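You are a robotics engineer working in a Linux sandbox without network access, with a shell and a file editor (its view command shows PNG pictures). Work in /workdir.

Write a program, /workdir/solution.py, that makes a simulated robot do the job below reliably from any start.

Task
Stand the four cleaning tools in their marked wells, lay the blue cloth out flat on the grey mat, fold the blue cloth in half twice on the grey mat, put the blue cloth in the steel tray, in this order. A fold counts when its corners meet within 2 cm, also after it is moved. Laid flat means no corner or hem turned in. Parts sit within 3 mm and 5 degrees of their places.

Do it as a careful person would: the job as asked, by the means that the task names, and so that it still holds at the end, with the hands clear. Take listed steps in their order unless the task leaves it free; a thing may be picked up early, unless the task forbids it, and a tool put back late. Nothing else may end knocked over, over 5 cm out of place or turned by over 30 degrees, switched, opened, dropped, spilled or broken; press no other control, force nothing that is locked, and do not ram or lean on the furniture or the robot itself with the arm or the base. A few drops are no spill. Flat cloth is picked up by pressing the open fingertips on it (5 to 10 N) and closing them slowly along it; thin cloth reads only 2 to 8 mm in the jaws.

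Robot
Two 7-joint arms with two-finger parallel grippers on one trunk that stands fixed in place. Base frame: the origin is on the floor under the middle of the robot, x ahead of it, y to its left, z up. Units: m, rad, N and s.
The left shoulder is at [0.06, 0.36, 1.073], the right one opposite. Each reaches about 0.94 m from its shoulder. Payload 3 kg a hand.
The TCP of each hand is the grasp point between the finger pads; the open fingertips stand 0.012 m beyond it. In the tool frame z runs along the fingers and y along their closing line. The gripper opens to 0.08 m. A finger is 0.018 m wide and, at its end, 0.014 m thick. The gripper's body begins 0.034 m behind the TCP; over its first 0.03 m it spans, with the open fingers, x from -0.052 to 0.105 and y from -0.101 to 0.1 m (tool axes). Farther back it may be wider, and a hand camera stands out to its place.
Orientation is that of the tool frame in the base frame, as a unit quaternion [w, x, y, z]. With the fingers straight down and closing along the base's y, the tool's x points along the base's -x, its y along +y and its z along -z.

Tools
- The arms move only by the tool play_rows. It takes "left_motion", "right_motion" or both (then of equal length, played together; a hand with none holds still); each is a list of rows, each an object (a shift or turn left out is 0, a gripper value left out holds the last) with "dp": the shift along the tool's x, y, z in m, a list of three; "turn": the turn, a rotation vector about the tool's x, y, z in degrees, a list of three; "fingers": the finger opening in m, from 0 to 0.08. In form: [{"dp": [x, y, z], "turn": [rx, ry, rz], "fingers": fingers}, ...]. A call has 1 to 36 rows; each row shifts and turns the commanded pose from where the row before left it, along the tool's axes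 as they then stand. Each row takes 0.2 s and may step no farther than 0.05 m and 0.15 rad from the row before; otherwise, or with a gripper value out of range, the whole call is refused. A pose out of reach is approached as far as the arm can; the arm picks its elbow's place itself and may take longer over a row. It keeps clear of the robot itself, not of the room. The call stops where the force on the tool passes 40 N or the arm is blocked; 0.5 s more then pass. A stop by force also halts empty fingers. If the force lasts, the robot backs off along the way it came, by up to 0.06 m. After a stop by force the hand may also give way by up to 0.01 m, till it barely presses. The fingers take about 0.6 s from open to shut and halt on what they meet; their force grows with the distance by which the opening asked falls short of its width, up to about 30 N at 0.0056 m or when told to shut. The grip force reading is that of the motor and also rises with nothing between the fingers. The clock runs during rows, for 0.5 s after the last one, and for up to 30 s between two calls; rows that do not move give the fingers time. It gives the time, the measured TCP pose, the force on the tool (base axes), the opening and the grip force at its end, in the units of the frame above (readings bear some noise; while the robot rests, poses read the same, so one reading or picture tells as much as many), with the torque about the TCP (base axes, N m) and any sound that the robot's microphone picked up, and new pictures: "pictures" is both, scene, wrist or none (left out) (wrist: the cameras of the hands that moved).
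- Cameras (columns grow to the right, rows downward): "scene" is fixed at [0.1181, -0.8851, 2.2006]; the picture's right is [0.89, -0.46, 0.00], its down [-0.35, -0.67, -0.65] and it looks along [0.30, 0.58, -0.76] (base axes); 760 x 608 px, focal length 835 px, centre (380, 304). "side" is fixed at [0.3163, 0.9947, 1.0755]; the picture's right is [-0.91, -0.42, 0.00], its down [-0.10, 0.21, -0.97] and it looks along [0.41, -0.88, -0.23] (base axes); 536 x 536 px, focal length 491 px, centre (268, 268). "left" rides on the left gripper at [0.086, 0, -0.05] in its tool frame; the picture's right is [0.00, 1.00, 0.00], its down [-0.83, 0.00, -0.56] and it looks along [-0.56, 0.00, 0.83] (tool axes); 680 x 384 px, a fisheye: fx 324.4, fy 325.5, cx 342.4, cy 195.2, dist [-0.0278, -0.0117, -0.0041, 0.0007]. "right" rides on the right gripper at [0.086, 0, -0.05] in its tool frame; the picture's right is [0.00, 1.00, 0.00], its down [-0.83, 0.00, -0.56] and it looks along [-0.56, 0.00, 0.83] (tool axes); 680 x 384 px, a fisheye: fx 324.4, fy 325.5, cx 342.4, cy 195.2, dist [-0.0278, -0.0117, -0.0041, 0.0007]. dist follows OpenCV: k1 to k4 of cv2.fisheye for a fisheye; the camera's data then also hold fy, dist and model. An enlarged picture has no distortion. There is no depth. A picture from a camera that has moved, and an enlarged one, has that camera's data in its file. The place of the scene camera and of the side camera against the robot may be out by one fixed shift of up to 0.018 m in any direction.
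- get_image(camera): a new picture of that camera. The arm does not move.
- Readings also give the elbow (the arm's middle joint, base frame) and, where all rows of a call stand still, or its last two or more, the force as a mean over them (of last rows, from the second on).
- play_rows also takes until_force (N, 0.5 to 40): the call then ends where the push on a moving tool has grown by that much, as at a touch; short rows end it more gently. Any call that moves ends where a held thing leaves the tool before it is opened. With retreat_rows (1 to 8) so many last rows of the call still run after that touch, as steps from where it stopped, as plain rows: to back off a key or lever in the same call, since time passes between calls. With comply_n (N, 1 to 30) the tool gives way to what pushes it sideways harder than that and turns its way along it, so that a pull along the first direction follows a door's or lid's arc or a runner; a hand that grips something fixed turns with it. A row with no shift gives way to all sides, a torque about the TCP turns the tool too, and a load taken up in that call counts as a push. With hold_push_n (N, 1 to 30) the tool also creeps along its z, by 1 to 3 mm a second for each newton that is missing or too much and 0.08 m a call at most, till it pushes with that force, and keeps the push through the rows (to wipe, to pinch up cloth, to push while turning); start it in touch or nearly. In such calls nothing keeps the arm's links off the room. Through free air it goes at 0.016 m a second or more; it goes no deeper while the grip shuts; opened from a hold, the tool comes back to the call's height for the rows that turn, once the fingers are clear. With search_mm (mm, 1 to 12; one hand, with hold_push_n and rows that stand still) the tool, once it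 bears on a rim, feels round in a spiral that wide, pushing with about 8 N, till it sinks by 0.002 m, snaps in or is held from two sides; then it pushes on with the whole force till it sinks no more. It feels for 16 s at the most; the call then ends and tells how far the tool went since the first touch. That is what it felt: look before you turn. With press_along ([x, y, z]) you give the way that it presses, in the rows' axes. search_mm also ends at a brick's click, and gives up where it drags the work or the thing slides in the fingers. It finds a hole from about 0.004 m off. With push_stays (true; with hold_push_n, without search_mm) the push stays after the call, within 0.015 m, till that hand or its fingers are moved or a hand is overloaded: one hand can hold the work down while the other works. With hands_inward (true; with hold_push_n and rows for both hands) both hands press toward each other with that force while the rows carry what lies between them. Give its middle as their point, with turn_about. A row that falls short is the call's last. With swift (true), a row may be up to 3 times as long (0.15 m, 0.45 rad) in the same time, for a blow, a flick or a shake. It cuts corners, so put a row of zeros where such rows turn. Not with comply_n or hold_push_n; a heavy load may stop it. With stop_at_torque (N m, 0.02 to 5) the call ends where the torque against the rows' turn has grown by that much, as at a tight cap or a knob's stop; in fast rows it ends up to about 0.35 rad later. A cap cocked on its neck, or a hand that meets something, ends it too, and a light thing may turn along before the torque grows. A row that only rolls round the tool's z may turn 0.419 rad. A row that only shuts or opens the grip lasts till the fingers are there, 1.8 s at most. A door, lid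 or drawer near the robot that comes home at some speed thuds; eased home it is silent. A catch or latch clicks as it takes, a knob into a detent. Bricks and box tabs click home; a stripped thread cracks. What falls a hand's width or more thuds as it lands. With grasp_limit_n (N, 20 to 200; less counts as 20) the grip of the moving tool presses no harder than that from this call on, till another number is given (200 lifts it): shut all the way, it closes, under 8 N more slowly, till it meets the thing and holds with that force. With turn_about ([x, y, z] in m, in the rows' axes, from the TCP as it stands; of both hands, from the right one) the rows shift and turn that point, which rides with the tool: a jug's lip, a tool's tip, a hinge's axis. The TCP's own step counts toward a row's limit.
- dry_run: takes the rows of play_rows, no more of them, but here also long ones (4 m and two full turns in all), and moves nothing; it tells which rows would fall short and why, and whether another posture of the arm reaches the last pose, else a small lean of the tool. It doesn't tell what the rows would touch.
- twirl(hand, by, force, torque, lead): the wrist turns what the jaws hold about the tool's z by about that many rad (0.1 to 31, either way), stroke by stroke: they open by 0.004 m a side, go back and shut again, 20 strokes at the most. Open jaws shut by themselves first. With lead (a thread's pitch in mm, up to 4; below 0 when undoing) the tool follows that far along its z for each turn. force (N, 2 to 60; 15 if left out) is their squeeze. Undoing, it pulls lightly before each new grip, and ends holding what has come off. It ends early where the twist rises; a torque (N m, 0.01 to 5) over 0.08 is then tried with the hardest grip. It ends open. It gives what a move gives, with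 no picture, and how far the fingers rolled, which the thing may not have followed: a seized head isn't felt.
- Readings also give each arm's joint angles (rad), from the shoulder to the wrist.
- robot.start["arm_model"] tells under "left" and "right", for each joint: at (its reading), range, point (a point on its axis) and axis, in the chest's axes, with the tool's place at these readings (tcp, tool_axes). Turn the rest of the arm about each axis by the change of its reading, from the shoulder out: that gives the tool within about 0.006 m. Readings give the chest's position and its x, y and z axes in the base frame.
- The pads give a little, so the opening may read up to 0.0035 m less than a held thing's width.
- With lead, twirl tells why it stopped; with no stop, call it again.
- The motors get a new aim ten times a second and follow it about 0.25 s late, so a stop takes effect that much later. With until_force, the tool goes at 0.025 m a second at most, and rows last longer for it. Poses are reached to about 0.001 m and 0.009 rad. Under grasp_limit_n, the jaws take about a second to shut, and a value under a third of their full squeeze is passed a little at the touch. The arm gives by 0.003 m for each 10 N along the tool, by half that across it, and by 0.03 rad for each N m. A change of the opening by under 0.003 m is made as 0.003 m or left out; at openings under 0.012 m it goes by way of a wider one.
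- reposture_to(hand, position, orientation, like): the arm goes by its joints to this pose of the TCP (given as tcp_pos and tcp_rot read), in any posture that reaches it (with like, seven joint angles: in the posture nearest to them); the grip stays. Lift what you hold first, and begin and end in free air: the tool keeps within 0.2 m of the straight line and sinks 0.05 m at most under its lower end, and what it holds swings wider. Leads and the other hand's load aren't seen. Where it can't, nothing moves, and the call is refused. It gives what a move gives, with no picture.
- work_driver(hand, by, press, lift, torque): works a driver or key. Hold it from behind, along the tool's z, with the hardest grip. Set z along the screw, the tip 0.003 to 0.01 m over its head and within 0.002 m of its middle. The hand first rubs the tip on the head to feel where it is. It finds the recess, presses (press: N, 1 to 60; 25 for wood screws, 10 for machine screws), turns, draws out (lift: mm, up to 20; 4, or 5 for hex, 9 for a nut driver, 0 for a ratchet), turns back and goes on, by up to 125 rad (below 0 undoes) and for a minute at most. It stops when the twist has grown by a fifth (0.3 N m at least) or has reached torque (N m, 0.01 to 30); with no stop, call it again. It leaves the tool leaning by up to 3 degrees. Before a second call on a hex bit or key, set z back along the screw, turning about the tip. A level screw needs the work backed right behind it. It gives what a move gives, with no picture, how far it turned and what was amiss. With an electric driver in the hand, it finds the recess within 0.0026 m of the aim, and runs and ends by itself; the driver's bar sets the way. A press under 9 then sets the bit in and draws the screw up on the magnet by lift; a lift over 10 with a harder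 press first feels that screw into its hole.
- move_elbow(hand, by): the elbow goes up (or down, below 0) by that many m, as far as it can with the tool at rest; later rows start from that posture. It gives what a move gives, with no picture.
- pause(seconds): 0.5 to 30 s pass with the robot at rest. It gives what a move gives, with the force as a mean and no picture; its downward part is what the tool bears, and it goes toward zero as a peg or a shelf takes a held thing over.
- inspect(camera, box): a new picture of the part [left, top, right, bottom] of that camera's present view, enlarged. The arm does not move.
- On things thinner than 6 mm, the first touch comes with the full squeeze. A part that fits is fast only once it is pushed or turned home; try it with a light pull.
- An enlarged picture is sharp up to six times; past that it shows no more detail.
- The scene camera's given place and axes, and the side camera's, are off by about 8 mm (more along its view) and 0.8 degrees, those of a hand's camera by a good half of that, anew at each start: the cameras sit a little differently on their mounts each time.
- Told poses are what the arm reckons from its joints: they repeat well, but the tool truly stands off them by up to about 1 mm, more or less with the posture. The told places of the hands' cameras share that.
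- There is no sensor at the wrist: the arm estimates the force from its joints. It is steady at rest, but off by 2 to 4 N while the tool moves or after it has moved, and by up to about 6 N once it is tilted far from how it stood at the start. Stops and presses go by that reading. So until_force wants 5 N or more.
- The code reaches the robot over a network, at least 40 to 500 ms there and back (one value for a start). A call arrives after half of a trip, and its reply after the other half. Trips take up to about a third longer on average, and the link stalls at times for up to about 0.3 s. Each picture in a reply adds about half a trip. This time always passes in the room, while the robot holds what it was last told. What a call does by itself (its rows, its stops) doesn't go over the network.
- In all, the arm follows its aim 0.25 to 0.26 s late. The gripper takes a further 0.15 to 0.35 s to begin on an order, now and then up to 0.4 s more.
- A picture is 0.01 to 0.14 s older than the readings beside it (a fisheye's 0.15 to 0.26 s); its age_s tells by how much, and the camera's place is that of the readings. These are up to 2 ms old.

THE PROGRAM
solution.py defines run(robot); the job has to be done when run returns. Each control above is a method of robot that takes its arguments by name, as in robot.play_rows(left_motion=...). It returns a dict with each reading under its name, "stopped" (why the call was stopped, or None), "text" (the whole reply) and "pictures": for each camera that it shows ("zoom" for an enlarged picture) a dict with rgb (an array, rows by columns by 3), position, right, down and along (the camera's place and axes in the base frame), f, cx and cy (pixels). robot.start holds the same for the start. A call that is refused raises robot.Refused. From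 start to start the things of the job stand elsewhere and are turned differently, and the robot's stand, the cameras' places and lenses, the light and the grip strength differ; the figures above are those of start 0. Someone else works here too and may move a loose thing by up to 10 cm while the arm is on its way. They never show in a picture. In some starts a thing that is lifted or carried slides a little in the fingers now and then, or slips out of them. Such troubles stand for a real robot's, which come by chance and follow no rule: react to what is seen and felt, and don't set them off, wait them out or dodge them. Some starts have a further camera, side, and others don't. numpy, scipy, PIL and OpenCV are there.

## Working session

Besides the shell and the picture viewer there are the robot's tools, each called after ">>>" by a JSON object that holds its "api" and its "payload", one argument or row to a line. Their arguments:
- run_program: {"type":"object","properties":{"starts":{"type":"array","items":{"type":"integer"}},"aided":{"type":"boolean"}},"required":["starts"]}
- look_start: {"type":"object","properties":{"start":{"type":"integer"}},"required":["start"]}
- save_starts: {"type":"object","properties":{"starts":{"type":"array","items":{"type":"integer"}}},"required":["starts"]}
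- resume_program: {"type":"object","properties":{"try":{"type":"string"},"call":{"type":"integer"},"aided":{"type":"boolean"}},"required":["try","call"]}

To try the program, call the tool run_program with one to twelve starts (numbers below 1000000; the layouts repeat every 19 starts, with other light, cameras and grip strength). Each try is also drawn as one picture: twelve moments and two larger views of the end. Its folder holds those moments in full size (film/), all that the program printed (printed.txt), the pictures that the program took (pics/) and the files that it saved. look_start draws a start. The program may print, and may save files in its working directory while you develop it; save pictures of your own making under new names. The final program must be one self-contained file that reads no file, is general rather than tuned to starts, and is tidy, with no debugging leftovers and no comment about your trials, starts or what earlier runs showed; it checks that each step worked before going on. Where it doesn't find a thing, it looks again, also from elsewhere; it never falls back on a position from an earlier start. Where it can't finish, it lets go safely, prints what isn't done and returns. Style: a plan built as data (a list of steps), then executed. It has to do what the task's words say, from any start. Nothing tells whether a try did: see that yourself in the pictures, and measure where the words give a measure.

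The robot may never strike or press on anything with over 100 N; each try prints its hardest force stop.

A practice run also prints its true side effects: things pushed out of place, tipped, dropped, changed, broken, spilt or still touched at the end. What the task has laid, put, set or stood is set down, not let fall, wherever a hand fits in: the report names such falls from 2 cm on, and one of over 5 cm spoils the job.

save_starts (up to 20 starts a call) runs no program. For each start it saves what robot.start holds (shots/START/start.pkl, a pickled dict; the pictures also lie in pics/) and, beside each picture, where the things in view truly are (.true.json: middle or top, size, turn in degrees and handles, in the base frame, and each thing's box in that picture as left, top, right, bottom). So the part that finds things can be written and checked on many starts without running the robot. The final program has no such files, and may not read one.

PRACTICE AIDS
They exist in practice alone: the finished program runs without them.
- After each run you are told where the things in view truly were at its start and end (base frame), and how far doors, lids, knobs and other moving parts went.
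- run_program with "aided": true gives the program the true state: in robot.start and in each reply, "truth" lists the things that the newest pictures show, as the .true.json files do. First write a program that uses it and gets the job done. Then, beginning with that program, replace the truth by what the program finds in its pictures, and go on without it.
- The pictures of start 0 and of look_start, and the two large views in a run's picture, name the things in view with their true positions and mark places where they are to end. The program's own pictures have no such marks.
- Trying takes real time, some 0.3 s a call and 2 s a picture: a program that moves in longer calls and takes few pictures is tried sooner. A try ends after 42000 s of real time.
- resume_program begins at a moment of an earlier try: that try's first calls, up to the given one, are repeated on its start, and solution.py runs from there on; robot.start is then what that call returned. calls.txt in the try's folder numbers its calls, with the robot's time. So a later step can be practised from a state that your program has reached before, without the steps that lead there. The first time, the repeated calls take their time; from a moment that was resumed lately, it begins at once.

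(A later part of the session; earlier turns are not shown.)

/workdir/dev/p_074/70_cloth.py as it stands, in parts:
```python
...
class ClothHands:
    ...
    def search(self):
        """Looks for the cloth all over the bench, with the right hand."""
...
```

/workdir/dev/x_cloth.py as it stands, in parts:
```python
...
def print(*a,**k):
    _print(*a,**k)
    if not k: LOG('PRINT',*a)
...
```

>>> {"api": "run_program", "payload": {
  "starts": [200,201,202,203,204,205,206,207,208,209,210,211],
  "aided": false
}}

```text
start 200: the program ran to its end; ended at 455 s after 200 calls; force stops 0; side effects: none; picture: runs/076_start200/film.png
truly, at the start (base frame, m): dust blower middle [0.597, 0.4, 0.797], turned 75.0 degrees; dropper bottle middle [0.857, 0.387, 0.785], turned -101.0 degrees; swab tube middle [0.799, 0.416, 0.789], turned -81.0 degrees; lens brush middle [0.753, 0.367, 0.791], turned -70.0 degrees; blue cloth middle [0.597, -0.276, 0.746], its own corners [[0.547, -0.396, 0.741], [0.706, -0.41, 0.741], [0.577, -0.198, 0.75], [0.503, -0.135, 0.741]], 51% lying open; grey mat top [0.718, 0.065, 0.742], turned -90.0 degrees; steel tray top [0.863, -0.26, 0.744], turned -90.0 degrees; steel tray middle [0.863, -0.26, 0.752], turned -90.0 degrees
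truly, at the end (base frame, m): dust blower middle [0.825, 0.295, 0.803], turned 74.0 degrees; dropper bottle middle [0.752, 0.296, 0.791], turned 35.0 degrees; swab tube middle [0.684, 0.295, 0.795], turned -64.0 degrees; lens brush middle [0.623, 0.295, 0.798], turned 20.0 degrees; blue cloth middle [0.858, -0.257, 0.752], its own corners [[0.794, -0.192, 0.749], [0.798, -0.194, 0.751], [0.795, -0.193, 0.753], [0.793, -0.203, 0.751]], 24% lying open; grey mat top [0.718, 0.065, 0.742], turned -90.0 degrees; steel tray top [0.863, -0.26, 0.744], turned -90.0 degrees; thumb nut middle [0.718, 0.598, 0.746], turned 90.0 degrees; steel tray middle [0.863, -0.26, 0.752], turned -90.0 degrees; thumb nut middle [0.788, 0.598, 0.746], turned 90.0 degrees
The job is done.

start 201: the program ran to its end; ended at 443 s after 210 calls; force stops 0; side effects: none; picture: runs/076_start201/film.png
truly, at the start (base frame, m): dust blower middle [0.499, 0.408, 0.797], turned 115.0 degrees; dropper bottle middle [0.567, 0.418, 0.785], turned 75.0 degrees; swab tube middle [0.844, 0.401, 0.789], turned -60.0 degrees; lens brush middle [0.719, 0.485, 0.791], turned -106.0 degrees; blue cloth middle [0.55, -0.213, 0.746], its own corners [[0.476, -0.319, 0.741], [0.627, -0.367, 0.741], [0.552, -0.128, 0.746], [0.489, -0.054, 0.743]], 51% lying open; grey mat top [0.668, 0.115, 0.742], turned -90.0 degrees; steel tray top [0.813, -0.21, 0.744], turned -90.0 degrees; steel tray middle [0.813, -0.21, 0.752], turned -90.0 degrees; thumb nut middle [0.668, 0.648, 0.746], turned 90.0 degrees; thumb nut middle [0.738, 0.648, 0.746], turned 90.0 degrees
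truly, at the end (base frame, m): dust blower middle [0.775, 0.345, 0.803], turned 119.0 degrees; dropper bottle middle [0.702, 0.344, 0.791], turned -120.0 degrees; swab tube middle [0.633, 0.345, 0.795], turned -59.0 degrees; lens brush middle [0.572, 0.345, 0.798], turned -103.0 degrees; blue cloth middle [0.81, -0.216, 0.752], its own corners [[0.75, -0.147, 0.745], [0.753, -0.151, 0.746], [0.751, -0.141, 0.746], [0.751, -0.154, 0.748]], 24% lying open; grey mat top [0.668, 0.115, 0.742], turned -90.0 degrees; steel tray top [0.813, -0.21, 0.744], turned -90.0 degrees; thumb nut middle [0.668, 0.648, 0.746], turned 90.0 degrees; steel tray middle [0.813, -0.21, 0.752], turned -90.0 degrees; thumb nut middle [0.738, 0.648, 0.746], turned 90.0 degrees
The job is done.

start 202: the program ran to its end; ended at 431 s after 211 calls; force stops 0; side effects: none; picture: runs/076_start202/film.png
truly, at the start (base frame, m): dust blower middle [0.453, 0.434, 0.797], turned -16.0 degrees; dropper bottle middle [0.854, 0.445, 0.785], turned -27.0 degrees; swab tube middle [0.583, 0.458, 0.789], turned -114.0 degrees; lens brush middle [0.531, 0.45, 0.791], turned -123.0 degrees; blue cloth middle [0.454, -0.252, 0.746], its own corners [[0.364, -0.344, 0.741], [0.505, -0.417, 0.741], [0.465, -0.172, 0.749], [0.418, -0.086, 0.741]], 51% lying open; grey mat top [0.568, 0.115, 0.742], turned -90.0 degrees; steel tray top [0.713, -0.21, 0.744], turned -90.0 degrees; steel tray middle [0.713, -0.21, 0.752], turned -90.0 degrees; leaflet middle [0.906, 0.178, 0.873], turned -85.0 degrees
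truly, at the end (base frame, m): dust blower middle [0.675, 0.345, 0.803], turned -16.0 degrees; dropper bottle middle [0.602, 0.345, 0.791], turned -13.0 degrees; swab tube middle [0.535, 0.345, 0.795], turned -115.0 degrees; lens brush middle [0.472, 0.345, 0.798], turned -63.0 degrees; blue cloth middle [0.71, -0.206, 0.751], its own corners [[0.65, -0.144, 0.746], [0.652, -0.143, 0.746], [0.633, -0.155, 0.745], [0.629, -0.173, 0.745]], 25% lying open; grey mat top [0.568, 0.115, 0.742], turned -90.0 degrees; steel tray top [0.713, -0.21, 0.744], turned -90.0 degrees; thumb nut middle [0.568, 0.648, 0.746], turned 90.0 degrees; steel tray middle [0.713, -0.21, 0.752], turned -90.0 degrees; thumb nut middle [0.638, 0.648, 0.746], turned 90.0 degrees
The job is done.

start 203: the program ran to its end; ended at 423 s after 198 calls; force stops 0; side effects: none; picture: runs/076_start203/film.png
truly, at the start (base frame, m): dust blower middle [0.578, 0.412, 0.797], turned -40.0 degrees; dropper bottle middle [0.818, 0.451, 0.785], turned 51.0 degrees; swab tube middle [0.785, 0.386, 0.789], turned -88.0 degrees; lens brush middle [0.65, 0.427, 0.791], turned -62.0 degrees; blue cloth middle [0.589, -0.294, 0.746], its own corners [[0.517, -0.403, 0.741], [0.671, -0.445, 0.741], [0.582, -0.214, 0.75], [0.522, -0.138, 0.741]], 52% lying open; grey mat top [0.718, 0.065, 0.742], turned -90.0 degrees; steel tray top [0.863, -0.26, 0.744], turned -90.0 degrees; steel tray middle [0.863, -0.26, 0.752], turned -90.0 degrees
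truly, at the end (base frame, m): dust blower middle [0.825, 0.295, 0.803], turned -38.0 degrees; dropper bottle middle [0.752, 0.296, 0.791], turned 51.0 degrees; swab tube middle [0.684, 0.295, 0.795], turned -88.0 degrees; lens brush middle [0.622, 0.295, 0.798], turned -62.0 degrees; blue cloth middle [0.857, -0.257, 0.747], its own corners [[0.796, -0.188, 0.748], [0.8, -0.19, 0.748], [0.795, -0.19, 0.75], [0.794, -0.199, 0.75]], 27% lying open; grey mat top [0.718, 0.065, 0.742], turned -90.0 degrees; steel tray top [0.863, -0.26, 0.744], turned -90.0 degrees; thumb nut middle [0.718, 0.598, 0.746], turned 90.0 degrees; steel tray middle [0.863, -0.26, 0.752], turned -90.0 degrees; thumb nut middle [0.788, 0.598, 0.746], turned 90.0 degrees
The job is done.

start 204: the program ran to its end; ended at 435 s after 194 calls; force stops 0; side effects: none; picture: runs/076_start204/film.png
truly, at the start (base frame, m): dust blower middle [0.789, 0.495, 0.797], turned -8.0 degrees; dropper bottle middle [0.702, 0.55, 0.785], turned 155.0 degrees; swab tube middle [0.646, 0.509, 0.789], turned -107.0 degrees; lens brush middle [0.524, 0.487, 0.791], turned -70.0 degrees; blue cloth middle [0.539, -0.182, 0.746], its own corners [[0.468, -0.293, 0.741], [0.624, -0.333, 0.741], [0.533, -0.1, 0.749], [0.469, -0.028, 0.741]], 51% lying open; grey mat top [0.618, 0.165, 0.742], turned -90.0 degrees; steel tray top [0.763, -0.16, 0.744], turned -90.0 degrees; thumb nut middle [0.618, 0.698, 0.746], turned 90.0 degrees
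truly, at the end (base frame, m): dust blower middle [0.726, 0.395, 0.803], turned -7.0 degrees; dropper bottle middle [0.652, 0.395, 0.791], turned 154.0 degrees; swab tube middle [0.584, 0.396, 0.795], turned -107.0 degrees; lens brush middle [0.522, 0.395, 0.798], turned -40.0 degrees; blue cloth middle [0.76, -0.159, 0.75], its own corners [[0.694, -0.096, 0.748], [0.697, -0.097, 0.75], [0.698, -0.096, 0.752], [0.696, -0.107, 0.751]], 26% lying open; grey mat top [0.618, 0.165, 0.742], turned -90.0 degrees; steel tray top [0.763, -0.16, 0.744], turned -90.0 degrees; thumb nut middle [0.618, 0.698, 0.746], turned 90.0 degrees; steel tray middle [0.763, -0.16, 0.752], turned -90.0 degrees; thumb nut middle [0.688, 0.698, 0.746], turned 90.0 degrees
The job is done.

start 205: the program ran to its end; ended at 402 s after 197 calls; force stops 0; side effects: none; picture: runs/076_start205/film.png
truly, at the start (base frame, m): dust blower middle [0.574, 0.466, 0.797], turned -130.0 degrees; dropper bottle middle [0.662, 0.485, 0.785], turned -38.0 degrees; swab tube middle [0.71, 0.428, 0.789], turned -74.0 degrees; lens brush middle [0.731, 0.468, 0.791], turned -92.0 degrees; blue cloth middle [0.546, -0.241, 0.746], its own corners [[0.464, -0.341, 0.741], [0.613, -0.4, 0.741], [0.55, -0.159, 0.749], [0.495, -0.079, 0.741]], 51% lying open; grey mat top [0.668, 0.115, 0.742], turned -90.0 degrees; steel tray top [0.813, -0.21, 0.744], turned -90.0 degrees; steel tray middle [0.813, -0.21, 0.752], turned -90.0 degrees; thumb nut middle [0.668, 0.648, 0.746], turned 90.0 degrees; thumb nut middle [0.738, 0.648, 0.746], turned 90.0 degrees; thumb nut middle [0.808, 0.648, 0.746], turned 90.0 degrees
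truly, at the end (base frame, m): dust blower middle [0.775, 0.345, 0.803], turned -128.0 degrees; dropper bottle middle [0.701, 0.345, 0.791], turned 98.0 degrees; swab tube middle [0.634, 0.346, 0.795], turned -74.0 degrees; lens brush middle [0.572, 0.344, 0.798], turned -77.0 degrees; blue cloth middle [0.807, -0.209, 0.747], its own corners [[0.744, -0.139, 0.749], [0.748, -0.141, 0.749], [0.745, -0.142, 0.75], [0.746, -0.151, 0.75]], 27% lying open; grey mat top [0.668, 0.115, 0.742], turned -90.0 degrees; steel tray top [0.813, -0.21, 0.744], turned -90.0 degrees; thumb nut middle [0.668, 0.648, 0.746], turned 90.0 degrees; steel tray middle [0.813, -0.21, 0.752], turned -90.0 degrees; thumb nut middle [0.738, 0.648, 0.746], turned 90.0 degrees
The job is done.

start 206: the program ran to its end; ended at 422 s after 214 calls; force stops 0; side effects: none; picture: runs/076_start206/film.png
truly, at the start (base frame, m): dust blower middle [0.798, 0.401, 0.797], turned -98.0 degrees; dropper bottle middle [0.574, 0.422, 0.785], turned -39.0 degrees; swab tube middle [0.715, 0.408, 0.789], turned -115.0 degrees; lens brush middle [0.655, 0.399, 0.791], turned -92.0 degrees; blue cloth middle [0.564, -0.316, 0.746], its own corners [[0.494, -0.426, 0.741], [0.649, -0.465, 0.741], [0.557, -0.234, 0.748], [0.493, -0.161, 0.741]], 51% lying open; grey mat top [0.668, 0.065, 0.742], turned -90.0 degrees; steel tray top [0.813, -0.26, 0.744], turned -90.0 degrees; steel tray middle [0.813, -0.26, 0.752], turned -90.0 degrees
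truly, at the end (base frame, m): dust blower middle [0.775, 0.295, 0.803], turned -98.0 degrees; dropper bottle middle [0.701, 0.295, 0.791], turned -24.0 degrees; swab tube middle [0.634, 0.295, 0.795], turned -101.0 degrees; lens brush middle [0.571, 0.296, 0.798], turned -17.0 degrees; blue cloth middle [0.813, -0.26, 0.752], its own corners [[0.749, -0.195, 0.754], [0.754, -0.197, 0.753], [0.749, -0.194, 0.755], [0.748, -0.204, 0.753]], 24% lying open; grey mat top [0.668, 0.065, 0.742], turned -90.0 degrees; steel tray top [0.813, -0.26, 0.744], turned -90.0 degrees; thumb nut middle [0.668, 0.598, 0.746], turned 90.0 degrees; steel tray middle [0.813, -0.26, 0.752], turned -90.0 degrees; thumb nut middle [0.738, 0.598, 0.746], turned 90.0 degrees
Trouble: stopped in row 3 (left hand): the held thing left the tool; the commanded pose is now the measured one
The job is done.

start 207: the program ran to its end; ended at 398 s after 199 calls; force stops 0; side effects: none; picture: runs/076_start207/film.png
truly, at the start (base frame, m): dust blower middle [0.543, 0.456, 0.797], turned -177.0 degrees; dropper bottle middle [0.867, 0.434, 0.785], turned 131.0 degrees; swab tube middle [0.727, 0.47, 0.789], turned -97.0 degrees; lens brush middle [0.617, 0.47, 0.791], turned -86.0 degrees; blue cloth middle [0.555, -0.252, 0.746], its own corners [[0.478, -0.358, 0.741], [0.631, -0.407, 0.741], [0.553, -0.169, 0.749], [0.495, -0.093, 0.741]], 51% lying open; grey mat top [0.668, 0.115, 0.742], turned -90.0 degrees; steel tray top [0.813, -0.21, 0.744], turned -90.0 degrees; steel tray middle [0.813, -0.21, 0.752], turned -90.0 degrees
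truly, at the end (base frame, m): dust blower middle [0.775, 0.346, 0.803], turned -176.0 degrees; dropper bottle middle [0.702, 0.345, 0.791], turned 131.0 degrees; swab tube middle [0.634, 0.345, 0.795], turned -82.0 degrees; lens brush middle [0.571, 0.345, 0.798], turned -40.0 degrees; blue cloth middle [0.807, -0.212, 0.748], its own corners [[0.743, -0.146, 0.746], [0.748, -0.149, 0.746], [0.745, -0.141, 0.747], [0.745, -0.157, 0.749]], 28% lying open; grey mat top [0.668, 0.115, 0.742], turned -90.0 degrees; steel tray top [0.813, -0.21, 0.744], turned -90.0 degrees; thumb nut middle [0.668, 0.648, 0.746], turned 90.0 degrees; steel tray middle [0.813, -0.21, 0.752], turned -90.0 degrees; thumb nut middle [0.738, 0.648, 0.746], turned 90.0 degrees
The job is done.

start 208: the program ran to its end; ended at 424 s after 214 calls; force stops 0; side effects: none; picture: runs/076_start208/film.png
truly, at the start (base frame, m): dust blower middle [0.717, 0.352, 0.797], turned -40.0 degrees; dropper bottle middle [0.74, 0.434, 0.785], turned 156.0 degrees; swab tube middle [0.602, 0.435, 0.789], turned -95.0 degrees; lens brush middle [0.535, 0.392, 0.791], turned -89.0 degrees; blue cloth middle [0.418, -0.266, 0.746], its own corners [[0.351, -0.378, 0.741], [0.507, -0.414, 0.741], [0.409, -0.185, 0.749], [0.344, -0.113, 0.741]], 51% lying open; grey mat top [0.568, 0.065, 0.742], turned -90.0 degrees; steel tray top [0.713, -0.26, 0.744], turned -90.0 degrees; steel tray middle [0.713, -0.26, 0.752], turned -90.0 degrees; thumb nut middle [0.568, 0.598, 0.746], turned 90.0 degrees; thumb nut middle [0.638, 0.598, 0.746], turned 90.0 degrees; thumb nut middle [0.708, 0.598, 0.746], turned 90.0 degrees
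truly, at the end (base frame, m): dust blower middle [0.675, 0.295, 0.803], turned -39.0 degrees; dropper bottle middle [0.602, 0.296, 0.791], turned -173.0 degrees; swab tube middle [0.533, 0.295, 0.795], turned -101.0 degrees; lens brush middle [0.472, 0.295, 0.798], turned -32.0 degrees; blue cloth middle [0.71, -0.263, 0.751], its own corners [[0.65, -0.194, 0.745], [0.654, -0.196, 0.746], [0.649, -0.19, 0.747], [0.649, -0.203, 0.748]], 25% lying open; grey mat top [0.568, 0.065, 0.742], turned -90.0 degrees; steel tray top [0.713, -0.26, 0.744], turned -90.0 degrees; steel tray middle [0.713, -0.26, 0.752], turned -90.0 degrees; thumb nut middle [0.638, 0.598, 0.746], turned 90.0 degrees
Trouble: stopped in row 3 (left hand): the held thing left the tool; the commanded pose is now the measured one
The job is done.

start 209: the program ran to its end; ended at 445 s after 197 calls; force stops 0; side effects: none; picture: runs/076_start209/film.png
truly, at the start (base frame, m): dust blower middle [0.562, 0.526, 0.797], turned 94.0 degrees; dropper bottle middle [0.863, 0.533, 0.785], turned 16.0 degrees; swab tube middle [0.634, 0.5, 0.789], turned -106.0 degrees; lens brush middle [0.76, 0.489, 0.791], turned -67.0 degrees; blue cloth middle [0.635, -0.203, 0.746], its own corners [[0.568, -0.313, 0.741], [0.723, -0.35, 0.741], [0.626, -0.121, 0.749], [0.561, -0.049, 0.741]], 51% lying open; grey mat top [0.718, 0.165, 0.742], turned -90.0 degrees; steel tray top [0.863, -0.16, 0.744], turned -90.0 degrees; steel tray middle [0.863, -0.16, 0.752], turned -90.0 degrees
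truly, at the end (base frame, m): dust blower middle [0.825, 0.396, 0.803], turned 95.0 degrees; dropper bottle middle [0.752, 0.396, 0.791], turned 136.0 degrees; swab tube middle [0.684, 0.395, 0.795], turned -106.0 degrees; lens brush middle [0.621, 0.396, 0.798], turned 24.0 degrees; blue cloth middle [0.861, -0.158, 0.754], its own corners [[0.799, -0.094, 0.752], [0.801, -0.095, 0.752], [0.797, -0.091, 0.756], [0.795, -0.102, 0.753]], 24% lying open; grey mat top [0.718, 0.165, 0.742], turned -90.0 degrees; steel tray top [0.863, -0.16, 0.744], turned -90.0 degrees; thumb nut middle [0.718, 0.698, 0.746], turned 90.0 degrees; steel tray middle [0.863, -0.16, 0.752], turned -90.0 degrees; thumb nut middle [0.788, 0.698, 0.746], turned 90.0 degrees
The job is done.

start 210: the program ran to its end; ended at 396 s after 192 calls; force stops 0; side effects: none; picture: runs/076_start210/film.png
truly, at the start (base frame, m): dust blower middle [0.792, 0.563, 0.797], turned 124.0 degrees; dropper bottle middle [0.695, 0.59, 0.785], turned -121.0 degrees; swab tube middle [0.73, 0.542, 0.789], turned -91.0 degrees; lens brush middle [0.693, 0.522, 0.791], turned -84.0 degrees; blue cloth middle [0.565, -0.153, 0.746], its own corners [[0.492, -0.259, 0.741], [0.645, -0.306, 0.741], [0.561, -0.072, 0.749], [0.501, 0.004, 0.741]], 51% lying open; grey mat top [0.668, 0.215, 0.742], turned -90.0 degrees; steel tray top [0.813, -0.11, 0.744], turned -90.0 degrees; steel tray middle [0.813, -0.11, 0.752], turned -90.0 degrees
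truly, at the end (base frame, m): dust blower middle [0.775, 0.445, 0.803], turned 124.0 degrees; dropper bottle middle [0.701, 0.445, 0.791], turned -121.0 degrees; swab tube middle [0.634, 0.445, 0.795], turned -76.0 degrees; lens brush middle [0.572, 0.445, 0.798], turned 6.0 degrees; blue cloth middle [0.81, -0.112, 0.751], its own corners [[0.749, -0.046, 0.745], [0.753, -0.048, 0.746], [0.749, -0.038, 0.746], [0.748, -0.051, 0.748]], 25% lying open; grey mat top [0.668, 0.215, 0.742], turned -90.0 degrees; steel tray top [0.813, -0.11, 0.744], turned -90.0 degrees; steel tray middle [0.813, -0.11, 0.752], turned -90.0 degrees
The job is done.

start 211: the program ran to its end; ended at 470 s after 194 calls; force stops 0; side effects: none; picture: runs/076_start211/film.png
truly, at the start (base frame, m): dust blower middle [0.591, 0.404, 0.797], turned 59.0 degrees; dropper bottle middle [0.826, 0.402, 0.785], turned -64.0 degrees; swab tube middle [0.75, 0.364, 0.789], turned -91.0 degrees; lens brush middle [0.689, 0.413, 0.791], turned -91.0 degrees; blue cloth middle [0.591, -0.299, 0.746], its own corners [[0.503, -0.394, 0.741], [0.647, -0.462, 0.741], [0.598, -0.218, 0.75], [0.55, -0.134, 0.741]], 50% lying open; grey mat top [0.718, 0.065, 0.742], turned -90.0 degrees; steel tray top [0.863, -0.26, 0.744], turned -90.0 degrees; steel tray middle [0.863, -0.26, 0.752], turned -90.0 degrees
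truly, at the end (base frame, m): dust blower middle [0.826, 0.296, 0.803], turned 59.0 degrees; dropper bottle middle [0.752, 0.296, 0.791], turned -34.0 degrees; swab tube middle [0.684, 0.295, 0.795], turned -76.0 degrees; lens brush middle [0.622, 0.295, 0.798], turned -46.0 degrees; blue cloth middle [0.862, -0.264, 0.752], its own corners [[0.799, -0.2, 0.745], [0.802, -0.202, 0.746], [0.796, -0.193, 0.746], [0.798, -0.202, 0.748]], 26% lying open; grey mat top [0.718, 0.065, 0.742], turned -90.0 degrees; steel tray top [0.863, -0.26, 0.744], turned -90.0 degrees; thumb nut middle [0.718, 0.598, 0.746], turned 90.0 degrees; steel tray middle [0.863, -0.26, 0.752], turned -90.0 degrees; thumb nut middle [0.788, 0.598, 0.746], turned 90.0 degrees
The job is done.
```

```bash
cd /workdir && cat > dev/gaps.py <<'E'
import sys,re,itertools,numpy as np
for line in sys.stdin:
    m=re.search(r'own corners (\[\[.*?\]\])',line)
    if m:
        c=np.array(eval(m.group(1))); print(round(1000*max(np.linalg.norm(a-b) for a,b in itertools.combinations(c,2)),1))
E
ls runs/076_start202 runs/076_start202/pics | head -100; cat runs/076_start202/printed.txt; tail -75 runs/076_start202/calls.txt | cut -c1-200
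```

```text
runs/076_start202:
calls.txt
film
film.png
pics
printed.txt
solution.py

runs/076_start202/pics:
000_left.json
000_left.png
000_right.json
000_right.png
000_scene.json
000_scene.png
000_side.json
000_side.png
005_left.json
005_left.png
008_left.json
008_left.png
010_left.json
010_left.png
013_left.json
013_left.png
016_left.json
016_left.png
018_left.json
018_left.png
022_left.json
022_left.png
024_left.json
024_left.png
027_left.json
027_left.png
030_left.json
030_left.png
038_left.json
038_left.png
041_left.json
041_left.png
048_left.json
048_left.png
051_left.json
051_left.png
060_left.json
060_left.png
062_left.json
062_left.png
069_left.json
069_left.png
072_left.json
072_left.png
081_left.json
081_left.png
084_left.json
084_left.png
091_left.json
091_left.png
094_left.json
094_left.png
102_left.json
102_left.png
105_left.json
105_left.png
112_left.json
112_left.png
116_right.json
116_right.png
119_right.json
119_right.png
121_right.json
121_right.png
124_right.json
124_right.png
127_right.json
127_right.png
139_left.json
139_left.png
139_right.json
139_right.png
157_left.json
157_left.png
157_right.json
157_right.png
169_left.json
169_left.png
169_right.json
169_right.png
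175_left.json
175_left.png
176_right.json
176_right.png
183_left.json
183_left.png
183_right.json
183_right.png
190_right.json
190_right.png
199_right.json
The job is done.
137 267.8 s play_rows
138 268.7 s play_rows
139 270.4 s play_rows
140 272.1 s play_rows
141 273.6 s play_rows
142 278.9 s play_rows
143 279.8 s play_rows
144 280.8 s play_rows
145 283.4 s play_rows
146 288.9 s play_rows
147 290.4 s play_rows
148 293.1 s play_rows
149 295.5 s play_rows
150 296.4 s play_rows
151 299.9 s play_rows
152 301.7 s play_rows
153 303.2 s play_rows
154 306.5 s play_rows
155 309.2 s play_rows
156 310.1 s play_rows
157 312.3 s play_rows
158 315.4 s play_rows
159 316.6 s play_rows
160 319.5 s play_rows
161 320.8 s play_rows
162 323.7 s play_rows
163 326.1 s play_rows
164 327.0 s play_rows
165 328.4 s play_rows
166 329.3 s play_rows
167 334.2 s play_rows
168 337.6 s play_rows
169 339.1 s play_rows
170 340.6 s play_rows
171 341.7 s play_rows
172 342.6 s play_rows
173 343.6 s play_rows
174 348.1 s play_rows
175 349.0 s play_rows
176 350.5 s play_rows
177 351.4 s play_rows
178 355.1 s play_rows
179 356.0 s play_rows
180 358.8 s play_rows
181 360.6 s play_rows
182 362.0 s play_rows
183 369.1 s play_rows
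184 370.4 s play_rows
185 371.5 s play_rows
186 372.8 s play_rows
187 373.7 s play_rows
188 377.2 s play_rows
189 378.1 s play_rows
190 382.5 s play_rows
191 383.4 s play_rows
192 387.8 s reposture_to
193 390.6 s play_rows
194 392.1 s play_rows
195 396.2 s play_rows
196 404.1 s play_rows
197 405.0 s play_rows
198 407.2 s play_rows
199 409.5 s play_rows
200 410.5 s play_rows
201 412.6 s play_rows
202 413.5 s play_rows
203 416.6 s play_rows
204 418.3 s play_rows
205 419.7 s play_rows
206 422.0 s play_rows
207 423.3 s play_rows
208 424.5 s play_rows
209 426.1 s play_rows
210 427.0 s play_rows
211 430.4 s play_rows
```

View /workdir/runs/076_start202/film.png

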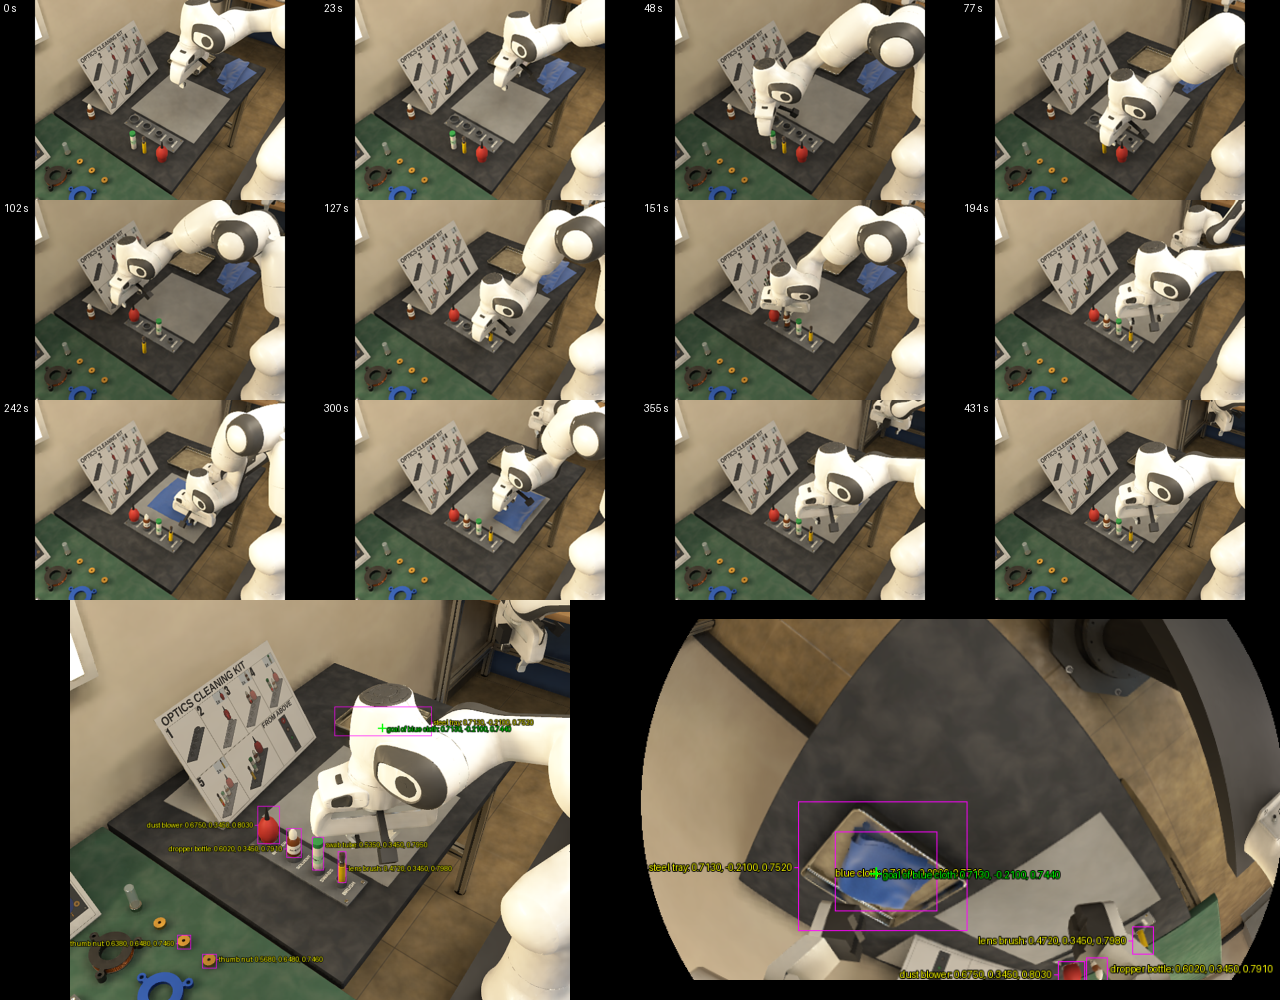

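```bash
cd /workdir && ls runs/076_start202/pics | grep png | tail -18 | tr '\n' ' '; cat dev/zz.py; cat dev/top.py; cat dev/six.py
```

```text
157_right.png 169_left.png 169_right.png 175_left.png 176_right.png 183_left.png 183_right.png 190_right.png 199_right.png 201_right.png 211_right.png 213_right.png 216_right.png 224_right.png 227_right.png 229_right.png 241_right.png 250_right.png import cv2,glob,numpy as np,sys
F=sorted(glob.glob(f'/workdir/runs/{sys.argv[1]}/z_*.jpg')); ims=[]
for f in F:
    i=cv2.resize(cv2.imread(f),(450,300)); cv2.putText(i,f.split('/')[-1],(5,15),0,0.5,(0,255,255)); ims.append(i)
while len(ims)%3: ims.append(ims[0]*0)
cv2.imwrite('/workdir/dev/o.jpg',np.vstack([np.hstack(ims[i:i+3]) for i in range(0,len(ims),3)]))
from off import *
def top(views,mid,r=0.19,step=0.0006):
    g=Grid(level(mid)+0.003*Z,r,r,step)
    im=np.dstack([np.nan_to_num(from_above(views,g,lambda c,k=k:c[...,k])) for k in range(3)])
    return (im*150)[::-1,::-1]
def loadall(run):
    import json,os
    out={}; files=[]
    for f in sorted(glob.glob(f'/workdir/runs/{run}/pics/*.json')):
        if f.endswith('.true.json'): continue
        j=json.load(open(f)); files.append([f[:-5]+'.png',np.r_[j['position'],j['along'],j['f']/1000]])
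    for d in pickle.load(open(f'/workdir/runs/{run}/views.pkl','rb')):
        key=np.r_[d['pic']['position'],d['pic']['along'],d['pic']['f']/1000]
        c=[f for f in files if abs(f[1]-key).max()<1e-5]
        if not c or not os.path.exists(c[0][0]): continue
        files=[f for f in files if f is not c[0]]
        a=Arms(FR({})); a.mount=d['mount']; a.grey=d['grey']; a.bench_height=d['bench']
        v=mkview(a,d['hand'],{**d['pic'],'rgb':cv2.imread(c[0][0])[...,::-1]},d['axes']); v.pose=Pose.of(d['at'],d['axes'],d['yaw']); v.truth=d['truth']; v.n=d['n']; v.file=c[0][0]; out.setdefault(d['n'],[]).append(v)
    return out
def mat_of(run): return pickle.load(open(f'/workdir/runs/{run}/notes.pkl','rb'))[0][4]
import cv2,glob,numpy as np,sys
F=sorted(glob.glob(f'/workdir/runs/{sys.argv[1]}/pics/*_*t.png'))[-int(sys.argv[2]):]
ims=[cv2.imread(f) for f in F]; print([f.split('/')[-1] for f in F])
if len(ims)%2: ims.append(ims[0]*0)
cv2.imwrite('/workdir/dev/o.jpg',np.vstack([np.hstack(ims[i:i+2]) for i in range(0,len(ims),2)]))
```

```bash
cd /workdir && cat > dev/pick.py <<'E'
import cv2,numpy as np,sys
run=sys.argv[1]; ims=[]
for n in sys.argv[2:]:
    i=cv2.imread(f'/workdir/runs/{run}/pics/{n}.png'); i=cv2.resize(i,(680,384)); cv2.putText(i,n,(5,15),0,0.5,(0,255,255)); ims.append(i)
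if len(ims)%2: ims.append(ims[0]*0)
cv2.imwrite('/workdir/dev/o.jpg',np.vstack([np.hstack(ims[i:i+2]) for i in range(0,len(ims),2)]),[1,92])
E
python3 dev/pick.py 076_start202 169_left 169_right 175_left 176_right 183_left 183_right 190_right 199_right; cp dev/o.jpg dev/o1.jpg; python3 dev/pick.py 076_start202 201_right 211_right 213_right 216_right 224_right 227_right 229_right 241_right
```

```text
(no output)
```

View /workdir/dev/o1.jpg

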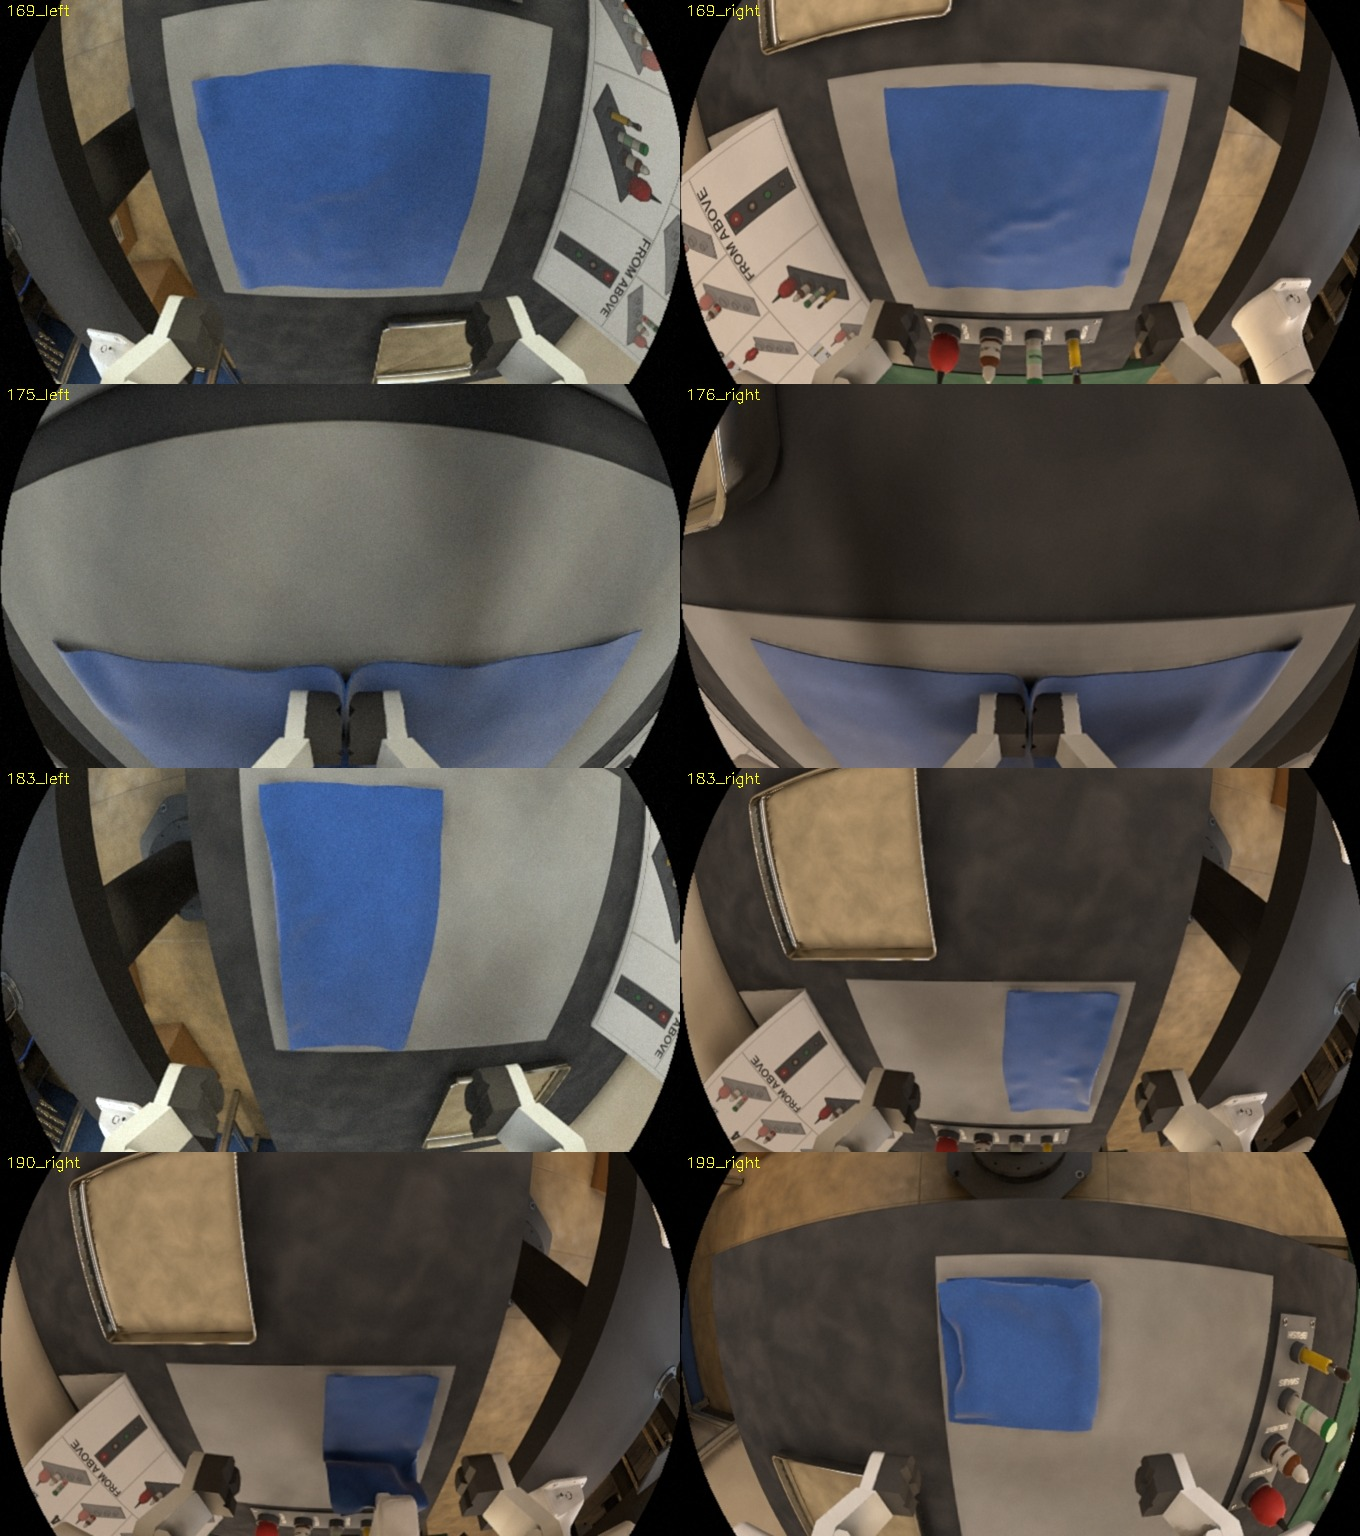

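View /workdir/dev/o.jpg

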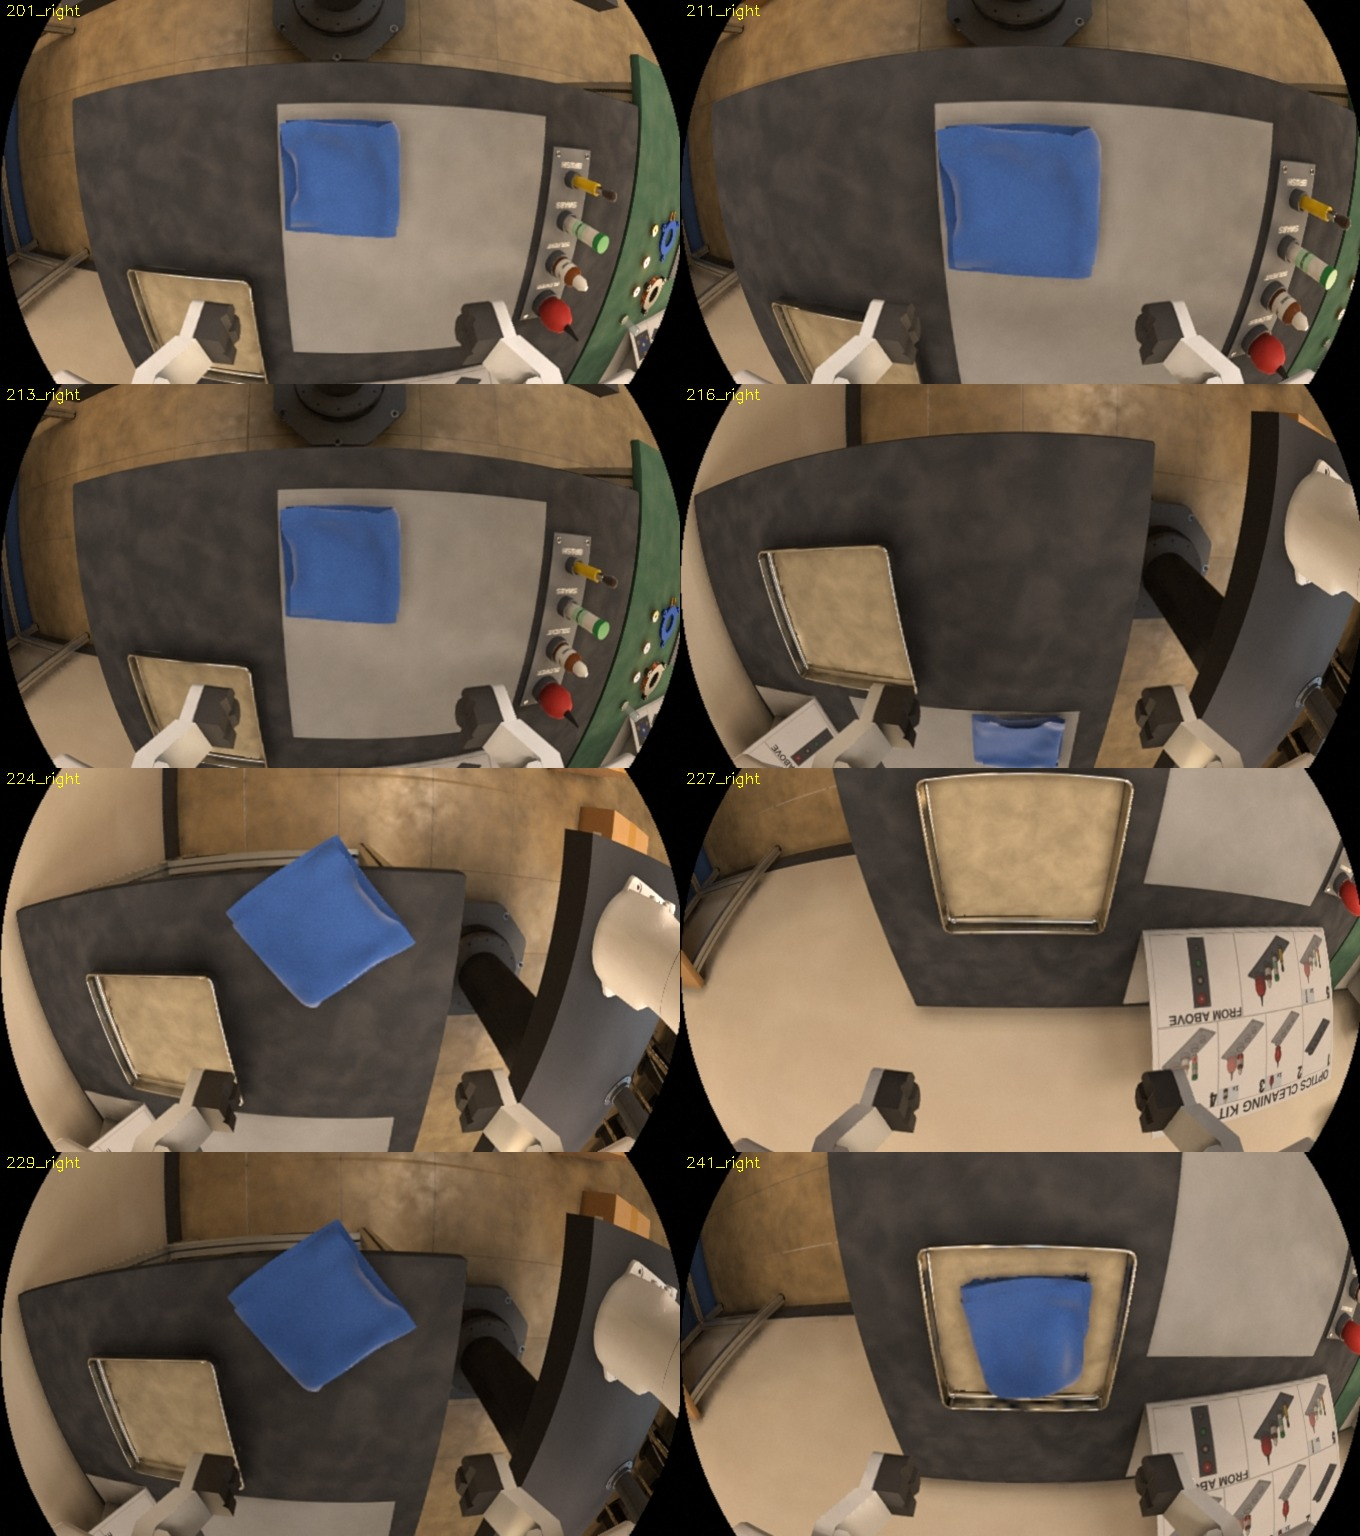

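```bash
cd /workdir && cat > dev/crop.py <<'E'
import cv2,numpy as np,sys
ims=[]
for a in sys.argv[1:]:
    run,n,cx,cy,r=a.split(':'); cx,cy,r=int(cx),int(cy),int(r)
    i=cv2.imread(f'/workdir/runs/{run}/pics/{n}.png'); i=cv2.copyMakeBorder(i,200,200,200,200,0)[cy+200-r:cy+200+r,cx+200-r:cx+200+r]
    i=cv2.resize(i,(600,600),interpolation=cv2.INTER_CUBIC); i=np.clip((i.astype(float)-20)*1.6,0,255).astype(np.uint8); cv2.putText(i,run+' '+n,(5,15),0,0.5,(0,255,255)); ims.append(i)
if len(ims)%2: ims.append(ims[0]*0)
cv2.imwrite('/workdir/dev/o.jpg',np.vstack([np.hstack(ims[i:i+2]) for i in range(0,len(ims),2)]),[1,92])
E
python3 dev/crop.py 076_start202:211_right:335:200:100 076_start202:229_right:320:150:100 076_start202:241_right:345:180:100 076_start202:250_right:260:270:100; ls runs/076_start200/pics | grep png | tail -8
```

```text
197_right.png
207_right.png
209_right.png
212_right.png
221_right.png
224_right.png
226_right.png
238_right.png
```

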